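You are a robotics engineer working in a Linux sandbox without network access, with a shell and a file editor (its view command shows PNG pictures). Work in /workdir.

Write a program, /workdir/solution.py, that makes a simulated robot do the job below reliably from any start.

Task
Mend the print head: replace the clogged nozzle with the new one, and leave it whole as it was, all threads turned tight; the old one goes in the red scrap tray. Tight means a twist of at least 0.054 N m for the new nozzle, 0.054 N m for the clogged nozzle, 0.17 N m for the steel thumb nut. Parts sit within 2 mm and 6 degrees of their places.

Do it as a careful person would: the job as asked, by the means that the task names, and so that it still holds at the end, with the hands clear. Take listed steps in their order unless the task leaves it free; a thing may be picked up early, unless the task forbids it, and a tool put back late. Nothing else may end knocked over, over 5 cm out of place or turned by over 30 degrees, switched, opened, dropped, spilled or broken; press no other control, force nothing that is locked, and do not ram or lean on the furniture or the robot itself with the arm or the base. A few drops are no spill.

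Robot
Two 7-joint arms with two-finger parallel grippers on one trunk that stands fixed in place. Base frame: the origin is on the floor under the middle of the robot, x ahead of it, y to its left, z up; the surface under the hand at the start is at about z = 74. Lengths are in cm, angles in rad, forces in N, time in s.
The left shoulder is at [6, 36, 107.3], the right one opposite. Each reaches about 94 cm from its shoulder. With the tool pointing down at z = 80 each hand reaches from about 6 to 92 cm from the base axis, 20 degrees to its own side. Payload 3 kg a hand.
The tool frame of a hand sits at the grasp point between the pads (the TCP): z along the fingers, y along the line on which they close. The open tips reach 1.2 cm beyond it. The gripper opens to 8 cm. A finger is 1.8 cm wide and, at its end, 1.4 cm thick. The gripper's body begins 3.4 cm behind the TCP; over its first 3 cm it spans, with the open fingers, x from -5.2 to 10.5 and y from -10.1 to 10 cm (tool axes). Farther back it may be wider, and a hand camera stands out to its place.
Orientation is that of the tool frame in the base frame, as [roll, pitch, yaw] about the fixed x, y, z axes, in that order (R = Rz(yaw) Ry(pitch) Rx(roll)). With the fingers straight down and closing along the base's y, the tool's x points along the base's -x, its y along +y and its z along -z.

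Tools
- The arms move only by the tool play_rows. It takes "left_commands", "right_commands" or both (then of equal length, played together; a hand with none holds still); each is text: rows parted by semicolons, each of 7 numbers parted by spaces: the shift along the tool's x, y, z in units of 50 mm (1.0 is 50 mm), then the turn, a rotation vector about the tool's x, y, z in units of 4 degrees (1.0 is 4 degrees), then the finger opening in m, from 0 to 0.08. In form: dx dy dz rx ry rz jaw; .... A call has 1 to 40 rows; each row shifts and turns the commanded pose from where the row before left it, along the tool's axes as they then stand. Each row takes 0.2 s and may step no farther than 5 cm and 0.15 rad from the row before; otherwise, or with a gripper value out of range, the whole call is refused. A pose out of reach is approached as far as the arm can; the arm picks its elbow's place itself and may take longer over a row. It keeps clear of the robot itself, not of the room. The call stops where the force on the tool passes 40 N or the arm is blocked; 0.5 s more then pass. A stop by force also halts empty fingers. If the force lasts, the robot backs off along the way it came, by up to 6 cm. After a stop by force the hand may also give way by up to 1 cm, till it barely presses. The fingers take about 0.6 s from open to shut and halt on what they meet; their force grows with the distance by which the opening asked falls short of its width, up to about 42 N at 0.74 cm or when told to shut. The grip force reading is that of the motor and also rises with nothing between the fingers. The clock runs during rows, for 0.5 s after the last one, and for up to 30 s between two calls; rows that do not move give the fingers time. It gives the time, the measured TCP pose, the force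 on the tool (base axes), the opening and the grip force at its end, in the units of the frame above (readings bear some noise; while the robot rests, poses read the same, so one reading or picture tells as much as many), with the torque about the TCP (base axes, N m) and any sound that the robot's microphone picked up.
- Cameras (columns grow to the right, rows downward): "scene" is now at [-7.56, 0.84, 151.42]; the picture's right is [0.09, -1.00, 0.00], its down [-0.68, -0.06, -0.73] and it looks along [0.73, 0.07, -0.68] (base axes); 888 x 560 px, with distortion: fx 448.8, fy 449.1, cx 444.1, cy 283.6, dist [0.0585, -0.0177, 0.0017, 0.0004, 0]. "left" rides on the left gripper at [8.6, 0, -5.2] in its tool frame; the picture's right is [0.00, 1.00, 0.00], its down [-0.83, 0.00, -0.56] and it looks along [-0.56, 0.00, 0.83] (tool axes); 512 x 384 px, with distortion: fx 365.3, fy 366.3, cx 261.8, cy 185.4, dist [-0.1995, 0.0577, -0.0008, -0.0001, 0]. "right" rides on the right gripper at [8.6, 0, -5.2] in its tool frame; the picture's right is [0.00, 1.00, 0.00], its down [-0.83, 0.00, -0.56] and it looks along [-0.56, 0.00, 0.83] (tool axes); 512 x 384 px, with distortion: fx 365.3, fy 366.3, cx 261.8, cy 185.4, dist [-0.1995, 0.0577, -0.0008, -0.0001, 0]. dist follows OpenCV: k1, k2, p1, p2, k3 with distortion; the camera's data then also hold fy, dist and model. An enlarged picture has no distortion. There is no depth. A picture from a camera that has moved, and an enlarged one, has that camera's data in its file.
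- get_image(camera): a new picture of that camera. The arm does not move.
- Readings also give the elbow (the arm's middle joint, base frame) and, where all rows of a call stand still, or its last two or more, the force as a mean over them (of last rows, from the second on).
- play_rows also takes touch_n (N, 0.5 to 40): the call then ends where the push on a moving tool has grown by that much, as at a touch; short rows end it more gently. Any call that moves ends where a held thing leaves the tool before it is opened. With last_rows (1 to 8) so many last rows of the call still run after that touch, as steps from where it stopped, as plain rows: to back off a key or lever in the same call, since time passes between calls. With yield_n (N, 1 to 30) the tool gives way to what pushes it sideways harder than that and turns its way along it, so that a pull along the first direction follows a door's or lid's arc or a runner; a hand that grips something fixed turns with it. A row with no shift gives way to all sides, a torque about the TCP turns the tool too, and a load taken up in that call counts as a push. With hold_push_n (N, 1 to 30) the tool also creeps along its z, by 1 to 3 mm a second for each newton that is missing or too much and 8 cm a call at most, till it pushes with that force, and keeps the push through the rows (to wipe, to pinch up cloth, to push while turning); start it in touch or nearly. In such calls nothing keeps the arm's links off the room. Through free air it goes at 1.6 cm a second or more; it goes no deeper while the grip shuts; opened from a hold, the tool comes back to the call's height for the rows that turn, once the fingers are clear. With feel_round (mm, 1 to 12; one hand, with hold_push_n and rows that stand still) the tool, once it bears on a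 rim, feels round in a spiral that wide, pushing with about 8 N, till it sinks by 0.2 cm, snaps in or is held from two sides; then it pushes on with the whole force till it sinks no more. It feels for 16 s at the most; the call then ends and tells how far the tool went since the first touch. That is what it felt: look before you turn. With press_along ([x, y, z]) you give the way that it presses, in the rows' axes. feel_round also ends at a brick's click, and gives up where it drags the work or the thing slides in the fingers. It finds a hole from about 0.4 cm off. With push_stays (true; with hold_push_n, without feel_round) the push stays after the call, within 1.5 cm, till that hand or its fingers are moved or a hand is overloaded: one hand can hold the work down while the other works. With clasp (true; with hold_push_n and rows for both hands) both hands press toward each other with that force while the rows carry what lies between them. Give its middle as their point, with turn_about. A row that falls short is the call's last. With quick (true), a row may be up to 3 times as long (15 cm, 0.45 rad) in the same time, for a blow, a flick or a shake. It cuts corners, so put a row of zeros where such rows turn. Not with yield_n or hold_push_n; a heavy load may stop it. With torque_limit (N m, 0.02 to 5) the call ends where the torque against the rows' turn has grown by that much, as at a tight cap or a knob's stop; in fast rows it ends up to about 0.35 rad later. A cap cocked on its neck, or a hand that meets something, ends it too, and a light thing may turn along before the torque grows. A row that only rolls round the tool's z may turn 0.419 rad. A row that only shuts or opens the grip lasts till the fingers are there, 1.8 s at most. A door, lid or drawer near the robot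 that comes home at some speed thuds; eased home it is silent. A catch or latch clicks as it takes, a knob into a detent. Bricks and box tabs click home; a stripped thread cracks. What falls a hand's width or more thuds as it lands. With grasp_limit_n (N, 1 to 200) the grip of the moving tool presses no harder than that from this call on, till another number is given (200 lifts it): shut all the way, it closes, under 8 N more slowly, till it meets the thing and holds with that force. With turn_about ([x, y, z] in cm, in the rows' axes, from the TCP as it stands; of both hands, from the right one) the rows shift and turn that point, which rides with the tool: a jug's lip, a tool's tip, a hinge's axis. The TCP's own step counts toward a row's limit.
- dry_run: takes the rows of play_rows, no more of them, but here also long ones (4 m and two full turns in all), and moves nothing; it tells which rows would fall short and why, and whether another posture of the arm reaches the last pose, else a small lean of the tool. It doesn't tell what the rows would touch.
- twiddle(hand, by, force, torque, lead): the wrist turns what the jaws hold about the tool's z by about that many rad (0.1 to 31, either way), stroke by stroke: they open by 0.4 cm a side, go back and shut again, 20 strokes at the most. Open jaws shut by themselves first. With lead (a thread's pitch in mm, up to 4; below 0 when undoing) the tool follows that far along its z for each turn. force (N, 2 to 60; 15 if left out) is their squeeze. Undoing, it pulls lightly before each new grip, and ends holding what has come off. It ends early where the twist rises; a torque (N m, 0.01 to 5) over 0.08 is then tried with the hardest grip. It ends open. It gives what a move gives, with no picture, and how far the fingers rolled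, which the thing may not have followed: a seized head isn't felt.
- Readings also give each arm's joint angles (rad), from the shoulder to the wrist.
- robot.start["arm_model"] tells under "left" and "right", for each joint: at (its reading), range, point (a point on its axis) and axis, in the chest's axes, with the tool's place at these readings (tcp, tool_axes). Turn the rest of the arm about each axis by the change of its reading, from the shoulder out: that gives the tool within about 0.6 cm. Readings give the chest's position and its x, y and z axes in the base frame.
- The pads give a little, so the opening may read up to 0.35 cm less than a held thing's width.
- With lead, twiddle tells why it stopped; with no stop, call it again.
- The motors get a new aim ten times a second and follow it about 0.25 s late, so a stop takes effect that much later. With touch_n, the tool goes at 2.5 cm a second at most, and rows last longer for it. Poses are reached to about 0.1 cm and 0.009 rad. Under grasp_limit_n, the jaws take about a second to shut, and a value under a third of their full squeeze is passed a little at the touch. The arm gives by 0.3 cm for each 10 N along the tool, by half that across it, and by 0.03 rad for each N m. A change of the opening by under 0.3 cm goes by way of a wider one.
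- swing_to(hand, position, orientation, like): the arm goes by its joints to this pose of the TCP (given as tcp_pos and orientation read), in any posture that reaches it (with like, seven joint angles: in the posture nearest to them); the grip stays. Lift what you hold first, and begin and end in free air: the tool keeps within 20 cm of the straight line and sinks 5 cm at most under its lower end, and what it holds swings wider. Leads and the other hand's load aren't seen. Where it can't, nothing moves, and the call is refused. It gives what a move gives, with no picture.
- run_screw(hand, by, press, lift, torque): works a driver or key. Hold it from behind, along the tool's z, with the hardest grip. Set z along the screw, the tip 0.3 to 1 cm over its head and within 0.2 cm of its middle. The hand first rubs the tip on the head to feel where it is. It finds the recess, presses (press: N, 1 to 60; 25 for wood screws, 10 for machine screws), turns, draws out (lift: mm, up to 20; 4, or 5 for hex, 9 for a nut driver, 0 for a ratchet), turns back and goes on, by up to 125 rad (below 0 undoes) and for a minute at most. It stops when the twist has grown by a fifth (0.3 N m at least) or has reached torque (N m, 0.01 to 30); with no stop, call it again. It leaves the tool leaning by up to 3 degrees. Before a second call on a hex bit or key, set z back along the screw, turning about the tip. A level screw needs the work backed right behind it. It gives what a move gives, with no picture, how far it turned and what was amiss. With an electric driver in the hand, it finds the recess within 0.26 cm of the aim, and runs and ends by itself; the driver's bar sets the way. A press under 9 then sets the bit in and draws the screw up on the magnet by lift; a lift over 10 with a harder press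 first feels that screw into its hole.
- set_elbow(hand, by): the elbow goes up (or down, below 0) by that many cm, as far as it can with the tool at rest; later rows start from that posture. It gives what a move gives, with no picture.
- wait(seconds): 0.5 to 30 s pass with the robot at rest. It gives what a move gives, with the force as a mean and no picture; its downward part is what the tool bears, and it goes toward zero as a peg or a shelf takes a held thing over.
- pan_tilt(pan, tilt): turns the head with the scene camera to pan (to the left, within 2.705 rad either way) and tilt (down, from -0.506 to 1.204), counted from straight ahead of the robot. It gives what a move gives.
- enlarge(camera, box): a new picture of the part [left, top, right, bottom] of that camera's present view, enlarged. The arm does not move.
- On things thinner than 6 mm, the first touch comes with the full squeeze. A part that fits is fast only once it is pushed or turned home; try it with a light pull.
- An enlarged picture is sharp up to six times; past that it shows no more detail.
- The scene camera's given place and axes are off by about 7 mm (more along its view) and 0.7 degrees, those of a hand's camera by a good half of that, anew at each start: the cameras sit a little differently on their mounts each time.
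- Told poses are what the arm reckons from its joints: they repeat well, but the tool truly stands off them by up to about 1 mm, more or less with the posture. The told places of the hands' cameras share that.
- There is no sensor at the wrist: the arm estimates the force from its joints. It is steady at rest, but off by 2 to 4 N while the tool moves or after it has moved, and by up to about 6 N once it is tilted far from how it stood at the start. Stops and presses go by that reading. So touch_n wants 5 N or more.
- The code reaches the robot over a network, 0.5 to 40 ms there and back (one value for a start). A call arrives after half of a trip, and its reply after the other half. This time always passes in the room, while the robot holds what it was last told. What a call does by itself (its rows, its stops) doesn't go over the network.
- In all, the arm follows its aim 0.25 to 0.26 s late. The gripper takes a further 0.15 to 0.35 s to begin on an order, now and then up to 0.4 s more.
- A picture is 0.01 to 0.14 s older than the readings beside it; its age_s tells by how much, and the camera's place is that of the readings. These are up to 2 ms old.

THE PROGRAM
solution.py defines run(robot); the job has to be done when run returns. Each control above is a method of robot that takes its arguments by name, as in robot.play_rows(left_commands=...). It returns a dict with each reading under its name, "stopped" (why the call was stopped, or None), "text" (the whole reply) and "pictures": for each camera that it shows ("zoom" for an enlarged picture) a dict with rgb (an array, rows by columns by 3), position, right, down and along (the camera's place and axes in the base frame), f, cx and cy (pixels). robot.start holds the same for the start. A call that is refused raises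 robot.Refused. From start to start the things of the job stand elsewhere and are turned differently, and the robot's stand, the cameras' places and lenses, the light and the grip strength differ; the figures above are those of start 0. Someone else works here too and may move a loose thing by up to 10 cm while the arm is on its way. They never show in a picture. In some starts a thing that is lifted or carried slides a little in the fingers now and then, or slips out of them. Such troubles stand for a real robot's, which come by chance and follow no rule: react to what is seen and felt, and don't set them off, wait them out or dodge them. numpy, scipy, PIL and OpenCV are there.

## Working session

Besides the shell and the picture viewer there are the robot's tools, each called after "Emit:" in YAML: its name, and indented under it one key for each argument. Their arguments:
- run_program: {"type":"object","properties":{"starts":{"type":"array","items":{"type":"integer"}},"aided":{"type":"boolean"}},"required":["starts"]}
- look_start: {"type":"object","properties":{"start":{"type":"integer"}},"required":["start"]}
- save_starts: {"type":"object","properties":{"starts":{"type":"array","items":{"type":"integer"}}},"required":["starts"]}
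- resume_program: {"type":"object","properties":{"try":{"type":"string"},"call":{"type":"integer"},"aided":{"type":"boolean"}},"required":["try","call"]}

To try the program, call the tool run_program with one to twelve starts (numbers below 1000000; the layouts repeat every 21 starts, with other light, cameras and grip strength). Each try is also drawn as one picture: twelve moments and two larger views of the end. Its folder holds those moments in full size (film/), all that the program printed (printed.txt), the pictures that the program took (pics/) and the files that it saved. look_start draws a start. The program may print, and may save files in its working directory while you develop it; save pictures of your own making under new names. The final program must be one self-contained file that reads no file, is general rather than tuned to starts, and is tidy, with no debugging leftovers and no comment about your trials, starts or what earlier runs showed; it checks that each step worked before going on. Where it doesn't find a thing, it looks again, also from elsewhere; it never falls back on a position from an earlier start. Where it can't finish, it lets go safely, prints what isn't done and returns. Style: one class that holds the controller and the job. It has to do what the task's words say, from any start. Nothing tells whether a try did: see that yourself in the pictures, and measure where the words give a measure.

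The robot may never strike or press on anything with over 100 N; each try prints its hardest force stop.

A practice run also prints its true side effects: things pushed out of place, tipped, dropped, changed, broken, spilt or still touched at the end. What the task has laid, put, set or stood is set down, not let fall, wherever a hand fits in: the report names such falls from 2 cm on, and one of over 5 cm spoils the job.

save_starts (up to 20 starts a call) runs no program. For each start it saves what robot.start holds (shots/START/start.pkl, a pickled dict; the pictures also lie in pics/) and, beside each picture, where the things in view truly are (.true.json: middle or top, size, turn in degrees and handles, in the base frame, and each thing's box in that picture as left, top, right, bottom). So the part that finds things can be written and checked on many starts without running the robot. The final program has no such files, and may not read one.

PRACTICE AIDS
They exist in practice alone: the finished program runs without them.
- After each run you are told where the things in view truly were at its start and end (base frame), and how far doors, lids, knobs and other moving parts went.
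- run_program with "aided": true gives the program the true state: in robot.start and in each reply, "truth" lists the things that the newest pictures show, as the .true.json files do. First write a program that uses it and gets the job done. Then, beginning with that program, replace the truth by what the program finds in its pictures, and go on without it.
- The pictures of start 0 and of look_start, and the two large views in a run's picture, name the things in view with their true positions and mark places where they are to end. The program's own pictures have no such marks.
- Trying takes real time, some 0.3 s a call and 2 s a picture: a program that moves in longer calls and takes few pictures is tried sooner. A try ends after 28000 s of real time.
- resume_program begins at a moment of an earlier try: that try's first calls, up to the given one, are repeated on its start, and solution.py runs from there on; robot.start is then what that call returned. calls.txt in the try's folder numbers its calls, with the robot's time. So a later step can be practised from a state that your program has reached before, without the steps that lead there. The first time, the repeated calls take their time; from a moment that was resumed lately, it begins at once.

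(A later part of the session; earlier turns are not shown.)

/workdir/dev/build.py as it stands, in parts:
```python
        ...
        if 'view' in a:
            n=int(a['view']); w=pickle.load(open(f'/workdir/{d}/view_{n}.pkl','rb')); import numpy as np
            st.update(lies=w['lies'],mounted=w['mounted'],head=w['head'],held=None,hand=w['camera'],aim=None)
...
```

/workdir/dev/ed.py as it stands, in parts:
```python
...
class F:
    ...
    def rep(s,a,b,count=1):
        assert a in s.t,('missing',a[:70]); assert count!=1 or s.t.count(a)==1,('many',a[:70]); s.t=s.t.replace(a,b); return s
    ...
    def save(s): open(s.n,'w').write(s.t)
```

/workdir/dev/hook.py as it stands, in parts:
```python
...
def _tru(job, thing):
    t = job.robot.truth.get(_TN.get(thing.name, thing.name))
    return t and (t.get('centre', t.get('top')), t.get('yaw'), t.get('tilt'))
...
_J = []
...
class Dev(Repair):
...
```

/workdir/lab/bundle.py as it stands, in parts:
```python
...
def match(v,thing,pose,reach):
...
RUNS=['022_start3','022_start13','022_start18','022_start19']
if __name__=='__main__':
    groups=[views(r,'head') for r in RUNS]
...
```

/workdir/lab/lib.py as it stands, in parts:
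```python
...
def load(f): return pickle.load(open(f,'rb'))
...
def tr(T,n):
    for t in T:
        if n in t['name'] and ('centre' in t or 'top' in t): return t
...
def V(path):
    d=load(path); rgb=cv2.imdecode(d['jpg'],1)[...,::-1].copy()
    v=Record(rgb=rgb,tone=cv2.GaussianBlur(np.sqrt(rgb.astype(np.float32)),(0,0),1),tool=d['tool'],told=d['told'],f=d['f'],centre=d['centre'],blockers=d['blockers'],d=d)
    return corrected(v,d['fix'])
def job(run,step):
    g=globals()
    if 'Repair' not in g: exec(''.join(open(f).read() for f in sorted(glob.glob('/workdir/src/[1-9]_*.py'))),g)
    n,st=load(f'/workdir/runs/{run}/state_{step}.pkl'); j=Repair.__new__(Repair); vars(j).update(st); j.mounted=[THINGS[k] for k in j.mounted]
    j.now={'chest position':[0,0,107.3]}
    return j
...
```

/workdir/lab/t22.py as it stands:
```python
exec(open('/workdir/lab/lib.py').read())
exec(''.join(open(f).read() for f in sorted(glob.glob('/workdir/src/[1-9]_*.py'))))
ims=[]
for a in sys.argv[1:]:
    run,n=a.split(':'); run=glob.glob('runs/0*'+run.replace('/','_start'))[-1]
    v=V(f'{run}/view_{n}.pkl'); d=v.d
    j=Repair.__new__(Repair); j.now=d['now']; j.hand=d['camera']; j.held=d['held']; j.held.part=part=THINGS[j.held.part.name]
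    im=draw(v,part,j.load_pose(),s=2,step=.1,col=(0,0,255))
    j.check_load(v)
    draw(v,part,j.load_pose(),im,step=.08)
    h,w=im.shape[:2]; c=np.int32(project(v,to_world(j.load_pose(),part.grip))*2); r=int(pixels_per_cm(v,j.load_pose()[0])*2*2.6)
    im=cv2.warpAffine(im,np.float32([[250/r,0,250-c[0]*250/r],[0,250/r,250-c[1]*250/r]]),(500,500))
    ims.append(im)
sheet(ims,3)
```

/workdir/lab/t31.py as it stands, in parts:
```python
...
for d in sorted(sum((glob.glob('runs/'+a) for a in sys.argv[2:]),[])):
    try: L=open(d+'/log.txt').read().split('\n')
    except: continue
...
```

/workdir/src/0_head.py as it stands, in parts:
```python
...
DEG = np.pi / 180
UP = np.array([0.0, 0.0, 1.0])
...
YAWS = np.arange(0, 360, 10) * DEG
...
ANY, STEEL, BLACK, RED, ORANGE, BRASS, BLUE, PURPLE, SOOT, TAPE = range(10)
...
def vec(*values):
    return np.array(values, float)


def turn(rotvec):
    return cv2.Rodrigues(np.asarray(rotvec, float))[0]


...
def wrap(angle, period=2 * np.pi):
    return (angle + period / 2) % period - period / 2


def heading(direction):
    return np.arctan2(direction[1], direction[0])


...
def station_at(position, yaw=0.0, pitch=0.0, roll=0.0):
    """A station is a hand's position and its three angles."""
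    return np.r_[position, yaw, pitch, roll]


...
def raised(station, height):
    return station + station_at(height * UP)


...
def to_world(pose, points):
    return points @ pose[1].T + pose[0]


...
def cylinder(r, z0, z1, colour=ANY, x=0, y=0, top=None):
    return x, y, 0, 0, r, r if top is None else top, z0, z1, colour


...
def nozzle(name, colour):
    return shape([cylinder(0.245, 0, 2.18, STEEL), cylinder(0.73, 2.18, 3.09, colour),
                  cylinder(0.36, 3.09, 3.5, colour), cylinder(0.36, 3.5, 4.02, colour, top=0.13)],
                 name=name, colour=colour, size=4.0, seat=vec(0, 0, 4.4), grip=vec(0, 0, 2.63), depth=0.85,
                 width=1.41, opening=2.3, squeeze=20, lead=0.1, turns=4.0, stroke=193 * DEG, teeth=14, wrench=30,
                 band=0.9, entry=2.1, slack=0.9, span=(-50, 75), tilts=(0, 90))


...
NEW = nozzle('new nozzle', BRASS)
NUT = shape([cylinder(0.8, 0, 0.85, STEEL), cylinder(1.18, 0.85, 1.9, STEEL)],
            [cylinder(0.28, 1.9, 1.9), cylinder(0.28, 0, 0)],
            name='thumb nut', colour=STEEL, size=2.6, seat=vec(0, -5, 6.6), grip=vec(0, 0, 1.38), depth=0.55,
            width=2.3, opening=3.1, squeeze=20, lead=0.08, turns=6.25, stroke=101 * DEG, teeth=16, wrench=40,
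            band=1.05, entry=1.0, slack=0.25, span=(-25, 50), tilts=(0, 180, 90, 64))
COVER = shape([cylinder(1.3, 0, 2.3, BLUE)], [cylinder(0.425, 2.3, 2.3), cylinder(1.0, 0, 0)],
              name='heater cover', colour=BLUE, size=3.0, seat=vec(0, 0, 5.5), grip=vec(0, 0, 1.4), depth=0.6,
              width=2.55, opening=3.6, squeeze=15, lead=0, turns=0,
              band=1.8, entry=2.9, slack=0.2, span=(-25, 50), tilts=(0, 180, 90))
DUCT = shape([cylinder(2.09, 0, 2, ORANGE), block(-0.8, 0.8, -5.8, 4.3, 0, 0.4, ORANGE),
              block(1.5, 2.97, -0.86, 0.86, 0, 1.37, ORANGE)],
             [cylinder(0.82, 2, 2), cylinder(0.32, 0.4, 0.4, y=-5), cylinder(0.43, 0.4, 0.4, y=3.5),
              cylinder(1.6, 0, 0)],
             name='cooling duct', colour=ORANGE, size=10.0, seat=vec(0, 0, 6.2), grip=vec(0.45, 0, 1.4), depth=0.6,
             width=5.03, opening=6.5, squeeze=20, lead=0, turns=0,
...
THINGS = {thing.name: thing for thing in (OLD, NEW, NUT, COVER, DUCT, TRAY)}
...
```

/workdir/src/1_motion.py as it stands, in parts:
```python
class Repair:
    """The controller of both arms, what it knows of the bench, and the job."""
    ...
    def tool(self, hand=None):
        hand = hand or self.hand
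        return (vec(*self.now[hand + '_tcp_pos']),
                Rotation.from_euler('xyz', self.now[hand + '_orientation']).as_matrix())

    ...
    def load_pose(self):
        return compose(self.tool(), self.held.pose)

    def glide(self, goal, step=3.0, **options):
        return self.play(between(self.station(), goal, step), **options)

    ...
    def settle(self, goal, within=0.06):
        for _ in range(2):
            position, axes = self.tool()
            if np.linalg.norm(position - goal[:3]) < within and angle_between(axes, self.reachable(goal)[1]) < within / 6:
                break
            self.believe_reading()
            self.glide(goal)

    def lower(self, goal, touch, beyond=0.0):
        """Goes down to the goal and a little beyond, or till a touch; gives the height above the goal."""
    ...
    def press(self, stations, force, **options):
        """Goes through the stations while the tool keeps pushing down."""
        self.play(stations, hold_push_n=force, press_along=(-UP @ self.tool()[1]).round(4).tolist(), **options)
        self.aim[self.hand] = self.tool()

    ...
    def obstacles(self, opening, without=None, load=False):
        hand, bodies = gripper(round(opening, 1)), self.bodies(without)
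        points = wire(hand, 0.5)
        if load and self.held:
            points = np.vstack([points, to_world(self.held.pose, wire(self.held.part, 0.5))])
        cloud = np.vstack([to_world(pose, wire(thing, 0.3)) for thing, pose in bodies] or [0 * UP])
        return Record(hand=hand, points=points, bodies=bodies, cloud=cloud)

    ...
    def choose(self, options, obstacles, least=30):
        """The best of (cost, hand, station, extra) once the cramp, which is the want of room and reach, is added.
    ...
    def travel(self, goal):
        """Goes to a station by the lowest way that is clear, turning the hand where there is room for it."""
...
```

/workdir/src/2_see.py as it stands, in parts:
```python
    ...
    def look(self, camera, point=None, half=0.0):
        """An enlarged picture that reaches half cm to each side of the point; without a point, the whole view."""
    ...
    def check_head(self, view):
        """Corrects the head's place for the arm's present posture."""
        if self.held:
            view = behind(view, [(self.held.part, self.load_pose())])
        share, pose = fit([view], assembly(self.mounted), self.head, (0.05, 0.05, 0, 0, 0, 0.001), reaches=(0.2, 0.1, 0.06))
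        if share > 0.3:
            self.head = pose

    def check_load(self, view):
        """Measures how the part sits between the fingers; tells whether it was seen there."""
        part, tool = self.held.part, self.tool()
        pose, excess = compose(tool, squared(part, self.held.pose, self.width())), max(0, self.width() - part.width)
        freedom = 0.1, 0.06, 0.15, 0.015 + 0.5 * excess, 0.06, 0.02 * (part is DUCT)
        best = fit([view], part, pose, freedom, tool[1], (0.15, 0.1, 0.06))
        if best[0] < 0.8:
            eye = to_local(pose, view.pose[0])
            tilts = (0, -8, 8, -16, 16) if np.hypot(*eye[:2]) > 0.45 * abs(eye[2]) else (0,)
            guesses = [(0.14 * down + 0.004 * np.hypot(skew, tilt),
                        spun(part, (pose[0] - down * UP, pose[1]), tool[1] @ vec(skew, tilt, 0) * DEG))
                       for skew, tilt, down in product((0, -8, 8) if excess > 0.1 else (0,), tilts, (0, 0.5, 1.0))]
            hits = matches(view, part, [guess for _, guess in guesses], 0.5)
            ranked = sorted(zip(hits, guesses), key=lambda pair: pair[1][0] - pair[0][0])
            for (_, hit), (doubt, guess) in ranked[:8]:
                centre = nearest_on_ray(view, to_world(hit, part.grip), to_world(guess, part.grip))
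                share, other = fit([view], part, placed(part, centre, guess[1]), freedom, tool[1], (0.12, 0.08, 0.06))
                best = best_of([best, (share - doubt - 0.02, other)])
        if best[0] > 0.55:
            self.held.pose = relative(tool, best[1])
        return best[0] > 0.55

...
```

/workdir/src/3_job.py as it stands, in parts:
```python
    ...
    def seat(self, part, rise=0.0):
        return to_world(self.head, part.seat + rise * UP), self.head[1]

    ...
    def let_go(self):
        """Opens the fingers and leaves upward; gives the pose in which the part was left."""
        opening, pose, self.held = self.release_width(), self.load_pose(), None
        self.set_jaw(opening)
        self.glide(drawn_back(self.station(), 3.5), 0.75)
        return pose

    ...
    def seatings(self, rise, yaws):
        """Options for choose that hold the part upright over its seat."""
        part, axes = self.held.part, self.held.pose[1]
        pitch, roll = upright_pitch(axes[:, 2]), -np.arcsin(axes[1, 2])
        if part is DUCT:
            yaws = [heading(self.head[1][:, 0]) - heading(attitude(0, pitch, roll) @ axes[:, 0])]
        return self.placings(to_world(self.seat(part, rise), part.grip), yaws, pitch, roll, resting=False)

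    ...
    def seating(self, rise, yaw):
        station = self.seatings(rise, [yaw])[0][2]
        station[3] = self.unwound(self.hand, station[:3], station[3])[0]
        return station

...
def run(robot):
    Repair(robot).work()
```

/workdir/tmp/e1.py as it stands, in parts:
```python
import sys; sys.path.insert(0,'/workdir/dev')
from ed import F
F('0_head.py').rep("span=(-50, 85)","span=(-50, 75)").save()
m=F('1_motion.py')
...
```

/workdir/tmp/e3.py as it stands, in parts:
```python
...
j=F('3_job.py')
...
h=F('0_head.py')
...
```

```bash
cd /workdir && cat > lab/t32.py <<'E'
exec(open('/workdir/lab/lib.py').read())
import re,subprocess
rows=[]
for l in subprocess.run(['python3','lab/t31.py',sys.argv[1]]+sys.argv[2:],capture_output=True,text=True).stdout.split('\n'):
    m=re.match(r'(\S+) (\d+) off \[(.*?)\] dz (\S+) left (\S+)',l)
    if not m: continue
    try: d=load(f'runs/{m.group(1)}/view_{m.group(2)}.pkl')
    except Exception as e: continue
    off=np.r_[np.array(m.group(3).split(),float),0]; T=d['tool']; y=T[:,1]; x=np.cross(y,-UP); x/=np.linalg.norm(x)
    pitch=np.arctan2(T[2,0],-T[2,2])/DEG; hy=heading(d['head'][1][:,0]); yaw=heading(y)-np.pi/2
    rows.append((off@x,off@y,pitch))
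    print(m.group(1),m.group(2),d['camera'][0],'pitch %3.0f yaw-head %4.0f  x %5.2f y %5.2f dz %s left %s'%(pitch,wrap(yaw-hy)/DEG,off@x,off@y,m.group(4),m.group(5)), 'held',to_world(d['held'].pose,d['held'].part.grip))
r=np.array(rows); r=r[np.abs(r[:,2])<10]; print(r.mean(0),r.std(0))
E
python3 lab/t32.py 'thumb nut' '029*' '03[2-9]*' '04*'; python3 lab/t32.py 'new nozzle' '029*' '03[2-9]*' '04*' | tail -1; python3 lab/t22.py 42/73:297 42/74:377 40/65:308
```

```text
029_start23 278 r pitch   0 yaw-head   60  x  0.13 y  0.06 dz 0.00 left -0.04 held [-0.03 -0.    0.61]
029_start26 261 r pitch  -1 yaw-head   55  x  0.06 y  0.03 dz 0.04 left -0.09 held [ 0.01 -0.    0.51]
029_start34 268 r pitch   0 yaw-head   80  x  0.00 y -0.03 dz 0.04 left -0.04 held [0.01 0.   0.5 ]
029_start35 332 l pitch   0 yaw-head  -80  x  0.13 y  0.05 dz 0.03 left -0.06 held [ 0.01 -0.    0.5 ]
029_start37 269 r pitch   0 yaw-head   55  x  0.03 y  0.05 dz 0.00 left -0.06 held [0.   0.   0.49]
029_start38 282 l pitch  -1 yaw-head -120  x  0.16 y -0.01 dz 0.12 left 0.11 held [-0.03  0.    0.57]
029_start38 307 l pitch  55 yaw-head -130  x -0.02 y -0.07 dz 0.06 left -0.13 held [0.55 0.   0.57]
029_start39 264 l pitch   0 yaw-head  -90  x  0.13 y -0.09 dz 0.01 left -0.04 held [-0.03  0.    0.53]
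029_start41 262 l pitch  -1 yaw-head  -80  x  0.14 y  0.03 dz 0.05 left -0.04 held [ 0.03 -0.    0.57]
032_start31 273 l pitch   0 yaw-head  -80  x  0.12 y -0.04 dz 0.09 left 0.01 held [-0.01  0.    0.52]
032_start35 507 l pitch  -0 yaw-head  -90  x  0.13 y -0.05 dz 0.01 left -0.07 held [-0.02  0.    0.59]
032_start42 263 r pitch   0 yaw-head   70  x -0.01 y -0.04 dz 0.03 left -0.06 held [-0.09  0.    0.52]
032_start48 275 r pitch   0 yaw-head   91  x  0.12 y -0.04 dz 0.04 left -0.05 held [-0.3   0.    0.56]
032_start49 625 l pitch   0 yaw-head  -90  x  0.07 y  0.07 dz 0.06 left -0.03 held [-0.01  0.    0.58]
032_start51 352 l pitch  -0 yaw-head  -90  x  0.03 y -0.07 dz -0.05 left 0.02 held [0.04 0.   0.51]
039_start44 376 r pitch  49 yaw-head  -59  x  0.00 y  0.01 dz -0.04 left -0.01 held [0.04 0.   0.57]
039_start53 375 l pitch  -0 yaw-head  -80  x  0.21 y -0.03 dz 0.08 left -0.07 held [-0.01  0.    0.51]
039_start58 383 r pitch   0 yaw-head   55  x  0.15 y  0.04 dz 0.04 left -0.04 held [ 0.02 -0.    0.52]
039_start62 303 l pitch  -1 yaw-head  -80  x  0.07 y -0.03 dz -0.01 left -0.08 held [ 0.02 -0.    0.55]
039_start63 298 r pitch   0 yaw-head   60  x  0.00 y  0.00 dz -0.02 left -0.03 held [-0.03  0.    0.51]
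040_start47 374 r pitch   1 yaw-head   55  x  0.06 y -0.01 dz 0.12 left -0.1 held [ 0.01 -0.    0.52]
040_start52 658 l pitch  44 yaw-head -130  x -0.01 y -0.02 dz -0.01 left 0.01 held [0.12 0.   0.79]
040_start54 489 r pitch  -0 yaw-head   55  x  0.08 y  0.05 dz -0.02 left -0.02 held [-0.    0.    0.55]
040_start64 337 l pitch  49 yaw-head -130  x  0.13 y  0.01 dz 0.08 left 0.07 held [ 0.04 -0.    0.69]
040_start65 308 r pitch  -0 yaw-head   70  x  0.20 y  0.03 dz 0.17 left 0.11 held [-0.   -0.    0.51]
040_start65 417 r pitch  55 yaw-head  -70  x -0.06 y -0.01 dz 0.22 left -0.24 held [0.02 0.   0.92]
040_start66 359 r pitch -10 yaw-head   60  x  0.02 y -0.00 dz 0.03 left -0.03 held [-0.05  0.    0.54]
040_start67 314 r pitch   0 yaw-head   70  x  0.11 y  0.04 dz 0.02 left -0.05 held [-0.    0.    0.53]
040_start68 256 r pitch   0 yaw-head   55  x  0.05 y -0.00 dz 0.00 left 0.01 held [0.02 0.   0.55]
040_start69 271 r pitch   0 yaw-head   80  x  0.09 y -0.04 dz -0.10 left -0.05 held [0.02 0.   0.5 ]
042_start44 397 r pitch   0 yaw-head  -60  x  0.15 y -0.03 dz -0.03 left -0.01 held [-0.03  0.    0.5 ]
042_start64 398 l pitch  -0 yaw-head  -91  x  0.01 y -0.06 dz -0.08 left 0.02 held [ 0.04 -0.    0.57]
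042_start70 413 l pitch   0 yaw-head  -90  x  0.14 y  0.03 dz 0.06 left -0.09 held [-0.05 -0.    0.57]
042_start71 362 r pitch   0 yaw-head   55  x  0.09 y  0.04 dz -0.04 left -0.06 held [0.03 0.   0.52]
042_start72 397 l pitch  20 yaw-head -100  x  0.08 y  0.11 dz 0.05 left -0.01 held [0.02 0.   0.52]
042_start73 297 l pitch   0 yaw-head -120  x  0.13 y -0.02 dz 0.05 left 0.08 held [0.04 0.   0.52]
042_start74 377 l pitch  -0 yaw-head  -80  x  0.16 y  0.08 dz 0.07 left 0.07 held [-0.08 -0.    0.51]
042_start74 543 l pitch  -0 yaw-head  -90  x  0.18 y -0.05 dz 0.03 left -0.0 held [0.01 0.   0.51]
[ 0.1  -0.   -0.03] [0.06 0.05 0.36]
[ 0.02 -0.   -0.2 ] [0.13 0.04 0.95]
```

View /workdir/tmp/m.png

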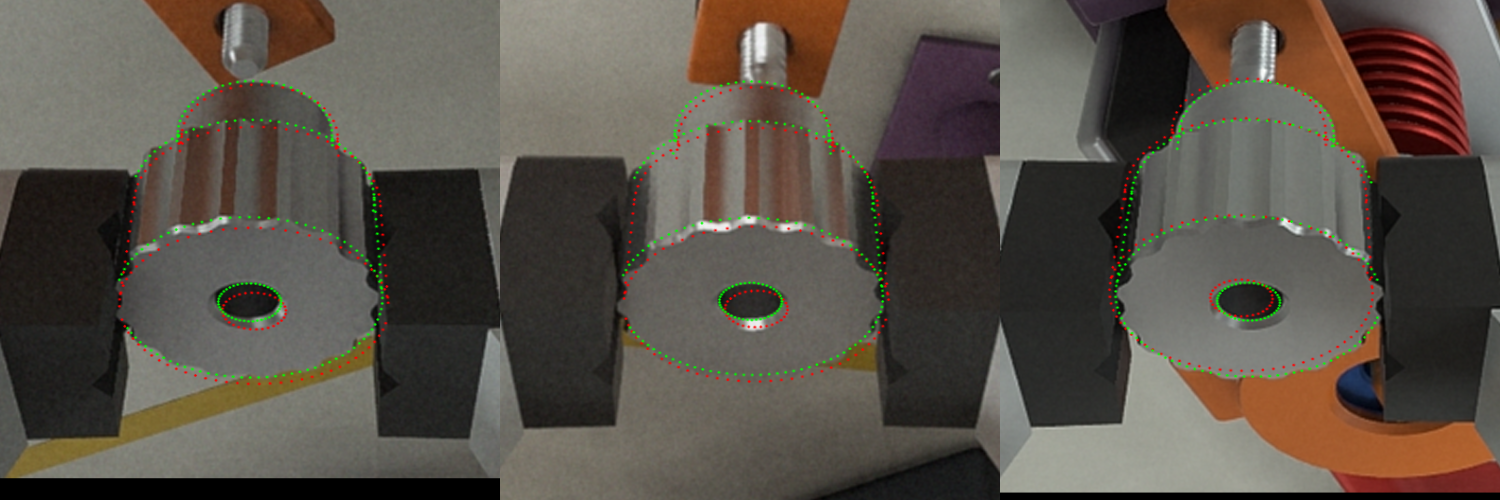

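```bash
cd /workdir && cat > tmp/x1.py <<'E'

def _exp(self):
    part = self.held.part
    thread, over = part.turns * part.lead, part.entry + 0.5
    yaw = self.choose(self.seatings(thread, YAWS), self.obstacles(part.opening)).station[3]
    for nudge in [(0.1, 0), (0, 0), (-0.1, 0), (-0.2, 0), (0.2, 0), (0.3, 0), (0.4, 0), (0.1, 0.15), (0.1, -0.2), (0, 0)]:
        self.travel(self.seating(over, yaw))
        view = self.look(self.hand, self.seat(part, over)[0], 3.5 + 0.4 * part.size)
        self.check_load(view); self.check_head(view)
        above, station = (self.seating(rise, yaw) + station_at(turn(yaw * UP)[:, :2] @ nudge) for rise in (over - 0.2, thread))
        self.glide(above, 1.0); self.settle(above, 0.04)
        left = self.lower(station, 5, 0.4)
        self.look(self.hand); t0 = _tru(self, part); p0 = self.tool()[0]; tt = self.robot.t
        self.press([self.station()] * 2, 6, feel_round=3)
        why = self.now['stopped']; F = self.now[self.hand + '_wrist_force']
        self.look(self.hand)
        print(nudge, 'left %.2f' % left, t0, '->', _tru(self, part), 'moved', (self.tool()[0] - p0) @ turn(yaw * UP), 'F', F, '%.1fs' % (self.robot.t - tt), (why or '')[30:90])
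        if nudge == (0, 0) and _J[2:]: break
        if nudge == (0, 0): _J.append(1)
        self.glide(raised(self.station(), 1.5), 0.3)
    self.let_go(); self.look(self.hand); print(_tru(self, part))
    raise RuntimeError('end')
Dev.set_in = _exp
Dev.give_up = lambda s: None
E
python3 dev/build.py resume=runs/042_start73:9 extra=tmp/x1.py
```

```text
resume at call 282
```

Emit:
resume_program:
  try: "042_start73"
  call: 282
  aided: true

```text
start 73: the program ran to its end; ended at 678 s after 110 calls; force stops 0; side effects: none; picture: runs/043_start73/film.png
truly, at the start (base frame, cm): cooling duct middle [76.4, 5.2, 81.2], turned -90.0 degrees; new nozzle middle [80.7, 3.0, 76.6], turned -95.0 degrees; silicone heater cover middle [76.0, 6.0, 80.7], turned -90.0 degrees; steel thumb nut middle [76.0, 1.0, 81.5], turned -90.0 degrees; clogged nozzle middle [76.0, 6.0, 80.4], turned -90.0 degrees; red scrap tray top [77.0, 21.5, 74.4], turned -90.0 degrees; printed plant pot middle [65.0, -24.0, 76.4], turned -90.0 degrees; shipping label middle [84.2, -29.3, 81.5], turned -45.0 degrees; printed impeller middle [65.0, -33.0, 75.3], turned -70.0 degrees; label feeder middle [86.1, -27.4, 77.7], turned -45.0 degrees; small shipping carton left bottom flap middle [64.5, -48.0, 74.8], turned to 0.0 degrees (shut 90.0, open 0.0); small shipping carton left wall middle [73.0, -48.0, 74.8], turned to 2.0 degrees (shut 90.0, open 0.0); red scrap tray middle [77.0, 21.5, 75.2], turned -90.0 degrees; small shipping carton front bottom flap middle [64.1, -51.5, 74.2], turned to 0.0 degrees (shut 90.0, open 0.0); small shipping carton middle [73.0, -51.5, 74.2], turned -90.0 degrees; small shipping carton left top flap middle [81.5, -48.0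, 74.8], turned to 0.0 degrees (shut 90.0, open 0.0)
truly, at the end (base frame, cm): cooling duct middle [76.4, 5.3, 81.2], turned -90.0 degrees; new nozzle middle [76.0, 6.0, 80.4], turned -96.0 degrees; silicone heater cover middle [76.0, 6.0, 80.7], turned -86.0 degrees; steel thumb nut middle [76.0, 1.0, 82.0], turned 45.0 degrees; clogged nozzle middle [77.4, 22.0, 75.1], turned 149.0 degrees; red scrap tray top [77.0, 21.5, 74.4], turned -90.0 degrees; leaflet middle [99.5, 5.4, 87.3], turned -102.0 degrees; red scrap tray middle [77.0, 21.5, 75.2], turned -90.0 degrees; printed plant pot middle [65.0, -24.0, 76.4], turned -90.0 degrees; label feeder middle [86.1, -27.4, 77.7], turned -45.0 degrees; shipping label middle [84.2, -29.3, 81.5], turned -45.0 degrees; printed impeller middle [65.0, -33.0, 75.3], turned -70.0 degrees; small shipping carton left bottom flap middle [64.5, -48.0, 74.8], turned to 0.0 degrees (shut 90.0, open 0.0)
truly, parts that move: small shipping carton left bottom flap turns from 90 (shut) to 0 (open) degrees: 0 at the start, 0 to 0 on the way, 0 at the end; small shipping carton left wall turns from 90 (shut) to 0 (open) degrees: 2 at the start, 2 to 2 on the way, 2 at the end; small shipping carton front bottom flap turns from 90 (shut) to 0 (open) degrees: 0 at the start, 0 to 0 on the way, 0 at the end; small shipping carton left top flap turns from 90 (shut) to 0 (open) degrees: 0 at the start, 0 to 0 on the way, 0 at the end; small shipping carton front top flap turns from 90 (shut) to 0 (open) degrees: 0 at the start, 0 to 0 on the way, 0 at the end
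(0.1, 0) left -0.07 ([76.0, 1.0, 82.0], 43.0, 0) -> ([76.0, 1.0, 82.0], 43.0, 0) moved [-0.02  0.05 -0.04] F [-1.3, -0.4, -0.3] 13.9s it sank and bears again, or is held from two sides; the comm
(0, 0) left 0.08 ([76.2, 1.2, 82.3], 44.0, 1) -> ([76.0, 1.0, 82.0], 42.0, 0) moved [ 0.23 -0.03 -0.2 ] F [0.8, -1.1, -1.2] 5.7s it sank and bears again, or is held from two sides; the comm
(-0.1, 0) left 0.09 ([76.1, 1.2, 82.3], 43.0, 1) -> ([76.0, 1.0, 82.0], 44.0, 0) moved [ 0.12  0.03 -0.24] F [-2.4, 0.6, -0.2] 5.9s it sank and bears again, or is held from two sides; the comm
(-0.2, 0) left 0.05 ([76.2, 1.4, 82.3], 45.0, 1) -> ([76.0, 1.0, 82.0], 43.0, 0) moved [ 0.37  0.03 -0.2 ] F [-1.4, 0.9, 0.1] 7.4s it sank and bears again, or is held from two sides; the comm
(0.2, 0) left -0.14 ([76.0, 1.0, 82.0], 44.0, 0) -> ([76.0, 1.0, 82.0], 44.0, 0) moved [-0.   -0.01 -0.01] F [0.8, -0.3, 0.6] 2.7s it sank and bears again, or is held from two sides; the comm
(0.3, 0) left -0.19 ([76.0, 1.0, 82.0], 45.0, 0) -> ([76.0, 1.0, 82.0], 45.0, 0) moved [ 0.    0.   -0.01] F [-2.3, 1.1, -0.6] 3.9s it sank and bears again, or is held from two sides; the comm
(0.4, 0) left -0.20 ([76.0, 1.0, 82.0], 45.0, 0) -> ([76.0, 1.0, 82.0], 45.0, 0) moved [-0.   -0.01  0.  ] F [0.8, 0.7, -0.5] 2.9s it sank and bears again, or is held from two sides; the comm
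(0.1, 0.15) left -0.04 ([76.2, 1.0, 82.2], 45.0, 0) -> ([76.0, 1.0, 82.0], 46.0, 0) moved [ 0.17 -0.21 -0.18] F [-1.6, 0.8, 0.1] 5.8s it sank and bears again, or is held from two sides; the comm
(0.1, -0.2) left -0.05 ([75.9, 1.2, 82.2], 45.0, 1) -> ([76.0, 1.0, 82.0], 45.0, 0) moved [ 0.08  0.21 -0.02] F [-1.3, 0.5, -0.8] 1.7s it sank and bears again, or is held from two sides; the comm
(0, 0) left -0.01 ([76.0, 1.0, 82.0], 46.0, 0) -> ([76.0, 1.0, 82.0], 45.0, 0) moved [-0.01 -0.   -0.02] F [-1.3, 0.1, -0.5] 5.8s it sank and bears again, or is held from two sides; the comm
([76.0, 1.0, 82.0], 45.0, 0)
FAILED put on the thumb nut #392 RuntimeError('end')
{'presses': 10}
```

```bash
cd /workdir && cat > lab/t33.py <<'E'
exec(open('/workdir/lab/lib.py').read())
SRC=''.join(open(f).read() for f in sorted(glob.glob('/workdir/src/[1-9]_*.py')))
import re,copy
data=[]
for d in sorted(sum((glob.glob('runs/'+a) for a in ('029*','032*','039*','040*','042*')),[])):
    try: log=open(d+'/log.txt').read()
    except: continue
    m=re.findall(r'seen_seated new nozzle.*TRUE \(\[(.*?)\]',log)
    if not m: continue
    ax=np.array(eval(m[-1])); last=None
    for name,n in re.findall(r'fit check_load (.*?) v(\d+)',log):
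        if (name,n)==last: continue
        last=(name,n); v=V(f'{d}/view_{n}.pkl'); T=v.d['tool']
        if abs(T[2,0])<0.4 and abs(T[2,1])<0.1: data.append((name,v,ax))
def ev(label,src=SRC,prior=False):
    g=globals(); exec(src,g); out={}
    for name,v,ax in data:
        d=v.d; j=Repair.__new__(Repair); j.now=d['now']; j.hand=d['camera']; j.held=copy.copy(d['held']); j.held.part=part=THINGS[name]; j.head=d['head']; j.mounted=[THINGS[k] for k in d['mounted']]
        t=tr(list(d['truth'].values()),name.split()[-1] if part is not NEW else 'new')
        if not t: continue
        if not prior: j.check_load(v)
        j.check_head(v)
        c=to_world(j.load_pose(),vec(0.45,-0.8,1) if part is DUCT else part.solids[:,7].max()/2*UP)
        T=d['tool']; y=T[:,1]; x=np.cross(y,-UP); x/=np.linalg.norm(x)
        e=vec(*t['centre'])-c; h=ax-j.head[0]; h0=ax-d['head'][0]
        out.setdefault(name,[]).append([e@x,h@x,h0@x,(e-h)@x,(e-h)@y,e[2]])
    for k,r in out.items():
        r=np.array(r); print(label,k,len(r),'median [load x, head x, old head x, off x, off y, dz]',np.median(r,0),'spread',np.percentile(np.abs(r-np.median(r,0)),85,axis=0))
if __name__=='__main__':
    ev('prior',prior=True); ev('now')
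    ev('x.04',SRC.replace('freedom = 0.1, 0.06, 0.15','freedom = 0.04, 0.06, 0.15'))
E
time python3 lab/t33.py
```

```text
prior heater cover 41 median [load x, head x, old head x, off x, off y, dz] [ 0.04 -0.03 -0.03  0.05 -0.01  0.01] spread [0.14 0.13 0.13 0.1  0.1  0.11]
prior cooling duct 36 median [load x, head x, old head x, off x, off y, dz] [ 0.01 -0.02 -0.04  0.02 -0.04 -0.03] spread [0.15 0.11 0.15 0.12 0.09 0.08]
prior thumb nut 32 median [load x, head x, old head x, off x, off y, dz] [ 0.02  0.01 -0.01  0.01 -0.02 -0.03] spread [0.17 0.13 0.12 0.14 0.12 0.08]
prior new nozzle 37 median [load x, head x, old head x, off x, off y, dz] [ 0.   -0.    0.02  0.02  0.01 -0.07] spread [0.16 0.1  0.11 0.17 0.1  0.11]
now heater cover 41 median [load x, head x, old head x, off x, off y, dz] [ 0.1  -0.03 -0.03  0.11 -0.01  0.02] spread [0.11 0.13 0.13 0.07 0.06 0.08]
now cooling duct 36 median [load x, head x, old head x, off x, off y, dz] [ 0.05 -0.02 -0.04  0.06 -0.01  0.04] spread [0.14 0.11 0.15 0.08 0.06 0.07]
now thumb nut 32 median [load x, head x, old head x, off x, off y, dz] [ 0.09  0.01 -0.01  0.1   0.01  0.03] spread [0.16 0.13 0.12 0.1  0.1  0.08]
now new nozzle 37 median [load x, head x, old head x, off x, off y, dz] [-0.01 -0.    0.02 -0.    0.01 -0.06] spread [0.14 0.1  0.11 0.15 0.08 0.12]
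x.04 heater cover 41 median [load x, head x, old head x, off x, off y, dz] [ 0.07 -0.03 -0.03  0.08 -0.01  0.  ] spread [0.13 0.13 0.13 0.08 0.06 0.09]
x.04 cooling duct 36 median [load x, head x, old head x, off x, off y, dz] [ 0.04 -0.02 -0.04  0.04 -0.01  0.02] spread [0.14 0.11 0.15 0.09 0.06 0.07]
x.04 thumb nut 32 median [load x, head x, old head x, off x, off y, dz] [ 0.06  0.01 -0.01  0.07  0.    0.01] spread [0.14 0.13 0.12 0.13 0.09 0.09]
x.04 new nozzle 37 median [load x, head x, old head x, off x, off y, dz] [-0.01 -0.    0.02 -0.    0.01 -0.04] spread [0.16 0.1  0.11 0.16 0.07 0.13]
real	2m38.061s
user	2m22.453s
sys	0m15.055s
```

```bash
cd /workdir && cat > lab/t34.py <<'E'
__name__='x'
exec(open('/workdir/lab/t33.py').read())
alld=data
data=[d for d in alld if d[0]=='thumb nut']
for r0,r1 in ((0.8,1.18),(0.78,1.18),(0.78,1.165),(0.77,1.155)):
    NUT.solids[0,4:6]=r0; NUT.solids[1,4:6]=r1; ev((r0,r1))
data=[d for d in alld if d[0]=='heater cover']
for r in (1.3,1.285,1.27):
    COVER.solids[0,4:6]=r; ev(r)
E
time python3 lab/t34.py; python3 lab/t31.py 'new nozzle' '029*' '032*' '04[02]*' | cut -c1-130 | awk '{print}' | grep -v "left -0\|left 0.0" 
```

```text
(0.8, 1.18) thumb nut 32 median [load x, head x, old head x, off x, off y, dz] [ 0.09  0.01 -0.01  0.1   0.01  0.03] spread [0.16 0.13 0.12 0.1  0.1  0.08]
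(0.78, 1.18) thumb nut 32 median [load x, head x, old head x, off x, off y, dz] [ 0.09  0.01 -0.01  0.09  0.01  0.03] spread [0.14 0.13 0.12 0.08 0.09 0.08]
(0.78, 1.165) thumb nut 32 median [load x, head x, old head x, off x, off y, dz] [ 0.05  0.01 -0.01  0.06  0.01  0.01] spread [0.15 0.13 0.12 0.09 0.09 0.07]
(0.77, 1.155) thumb nut 32 median [load x, head x, old head x, off x, off y, dz] [ 0.03  0.01 -0.01  0.06  0.01  0.  ] spread [0.15 0.13 0.12 0.09 0.09 0.07]
1.3 heater cover 41 median [load x, head x, old head x, off x, off y, dz] [ 0.1  -0.03 -0.03  0.11 -0.01  0.02] spread [0.11 0.13 0.13 0.07 0.06 0.08]
1.285 heater cover 41 median [load x, head x, old head x, off x, off y, dz] [ 0.06 -0.03 -0.03  0.06 -0.   -0.  ] spread [0.1  0.13 0.13 0.07 0.06 0.09]
1.27 heater cover 41 median [load x, head x, old head x, off x, off y, dz] [ 0.02 -0.03 -0.03  0.03 -0.   -0.02] spread [0.11 0.13 0.13 0.09 0.06 0.09]
029_start26 161 off [0.1  0.19] dz -0.13 left 0.1 [-0.4, 1.7, -1.8] 0.92 ([60.1, -16.3, 80.8], -95.0, 0)
029_start39 162 off [ 0.09 -0.02] dz -0.19 left 0.13 [1.3, -1.3, 2.6] 0.82 ([76.0, 11.0, 80.8], -74.0, 0)
032_start49 282 off [0.24 0.06] dz 0.26 left 1.47 [-2.1, 0.1, 1.3][-2.0, -0.7, 1.7] None
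032_start49 289 off [0.19 0.1 ] dz 0.21 left 1.28 [-1.0, -0.3, 1.3][-1.0, -0.1, 1.8] None
032_start49 297 off [0.21 0.13] dz 0.17 left 1.43 [-1.5, -1.0, 0.8][-1.7, -0.4, 0.8] None
032_start49 304 off [0.29 0.09] dz 0.50 left 1.15 [-0.8, -0.6, 2.3][-0.9, -0.8, 2.0] None
032_start49 312 off [0.19 0.09] dz 1.10 left 0.58 [-2.3, 0.9, 1.5][-2.3, 0.5, 1.8] 0.27 ([68.2, 6.2, 74.8], -79.0, 90)
032_start49 376 off [0.23 0.03] dz 0.80 left 0.8 [-2.3, 0.9, 1.1][-1.6, 0.3, 0.6] 0.44 ([76.5, 11.4, 81.9], -53.0, 21)
040_start47 172 off [0.09 0.19] dz -0.12 left 0.17 [0.3, 2.0, -1.2][0.3, 2.1, -2.2] 0.91 ([60.1, -16.3, 80.8], -95.0, 0)
040_start52 197 off [0.   0.07] dz -0.11 left 0.11 [0.9, 1.3, 1.7] 0.82 ([76.0, 6.0, 80.8], -102.0, 0)
040_start61 189 off None dz 0.07 left 1.18 [-2.3, -0.3, -0.2] None
040_start61 198 off None dz 0.06 left 2.27 [-1.2, 0.2, 0.2] None
040_start61 207 off None dz 0.09 left 2.98 [-2.2, -0.9, -1.1] None
040_start61 216 off None dz 0.11 left 3.64 [-2.5, -0.3, -0.9] None
040_start61 225 off None dz 0.13 left 4.22 [-1.7, 0.1, -1.1] None
040_start61 234 off None dz 0.17 left 4.79 [-2.2, -0.1, -0.1] None
040_start61 243 off None dz 0.22 left 5.03 [-1.8, -0.2, 0.2] None
real	1m56.742s
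user	1m46.120s
sys	0m10.450s
Traceback (most recent call last):
  File "/workdir/lab/t31.py", line 15, in <module>
    if k and 'fit' not in b: est=np.array(k.group(1).split(),float)
                                 ~~~~~~~~^^^^^^^^^^^^^^^^^^^^^^^^^^
ValueError: could not convert string to float: '55.11,'
```

```bash
cd /workdir && python3 - <<'E'
import sys; sys.path.insert(0,'/workdir/dev')
from ed import F
F('0_head.py').rep("cylinder(0.8, 0, 0.85, STEEL), cylinder(1.18, 0.85, 1.9, STEEL)","cylinder(0.78, 0, 0.85, STEEL), cylinder(1.165, 0.85, 1.9, STEEL)").rep("cylinder(1.3, 0, 2.3, BLUE)","cylinder(1.275, 0, 2.3, BLUE)").save()
E
cat lab/t5.py; grep -n "scan thumb nut" runs/042_start73/log.txt | awk '{print $5,$6}' | tr '\n' ' '; python3 lab/t9.py 42/52:106 42/52:113 42/52:115 42/73:310 42/73:329 42/73:306
```

```text
exec(open('/workdir/lab/lib.py').read())
ims=[]
for a in sys.argv[1:]:
    run,n=a.split(':'); run=glob.glob('runs/0*'+run.replace('/','_start'))[-1]
    name,rough,ids,bl=load(f'{run}/stance_{n}.pkl'); part=THINGS[name]
    vs=[V(f'{run}/view_{i}.pkl') for i in ids]
    for v,b in zip(vs,bl): v.blockers=b
    s,p=locate(vs,part,rough if len(rough)==3 else to_world(rough,part.grip),74)
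    print(a,'%.2f'%s,[round(search(v,part,[p],.1)[0],2) for v in vs],[round(fit([v],part,p,(.001,0,0,0,0,0),reaches=(.06,))[0],2) for v in vs])
    for v in vs:
        im=draw(v,part,p,s=2,step=.2); u=project(v,to_world(p,part.grip))*2; k=300/(2*1.6*part.size*pixels_per_cm(v,p[0]))
        ims.append(cv2.warpAffine(im,np.array([[k,0,150-k*u[0]],[0,k,150-k*u[1]]]),(300,300),flags=cv2.INTER_AREA))
sheet(ims,4)
v310 45 v311 2 v312 10 v313 5 v314 15 v315 4 v329 45 v330 6 v331 4 v332 5 v333 13 v334 9 v354 45 v355 45 v381 45 v382 1 v383 3 v384 0 v385 0 v386 5 v388 45 v389 31 v390 30 v391 28 v392 28 v393 18 v417 45 v418 2 v425 45 v426 2 v427 6 v428 4 v429 4 v430 4 v444 45 v445 6 v446 3 v447 5 v448 5 v449 2 v451 45 v452 14 v453 11 v454 4 v455 5 v456 12 v483 38 v484 6 v485 4 v486 8 v487 9 v488 6 v490 45 v491 0 v492 0 v493 1 v494 1 v495 1 
```

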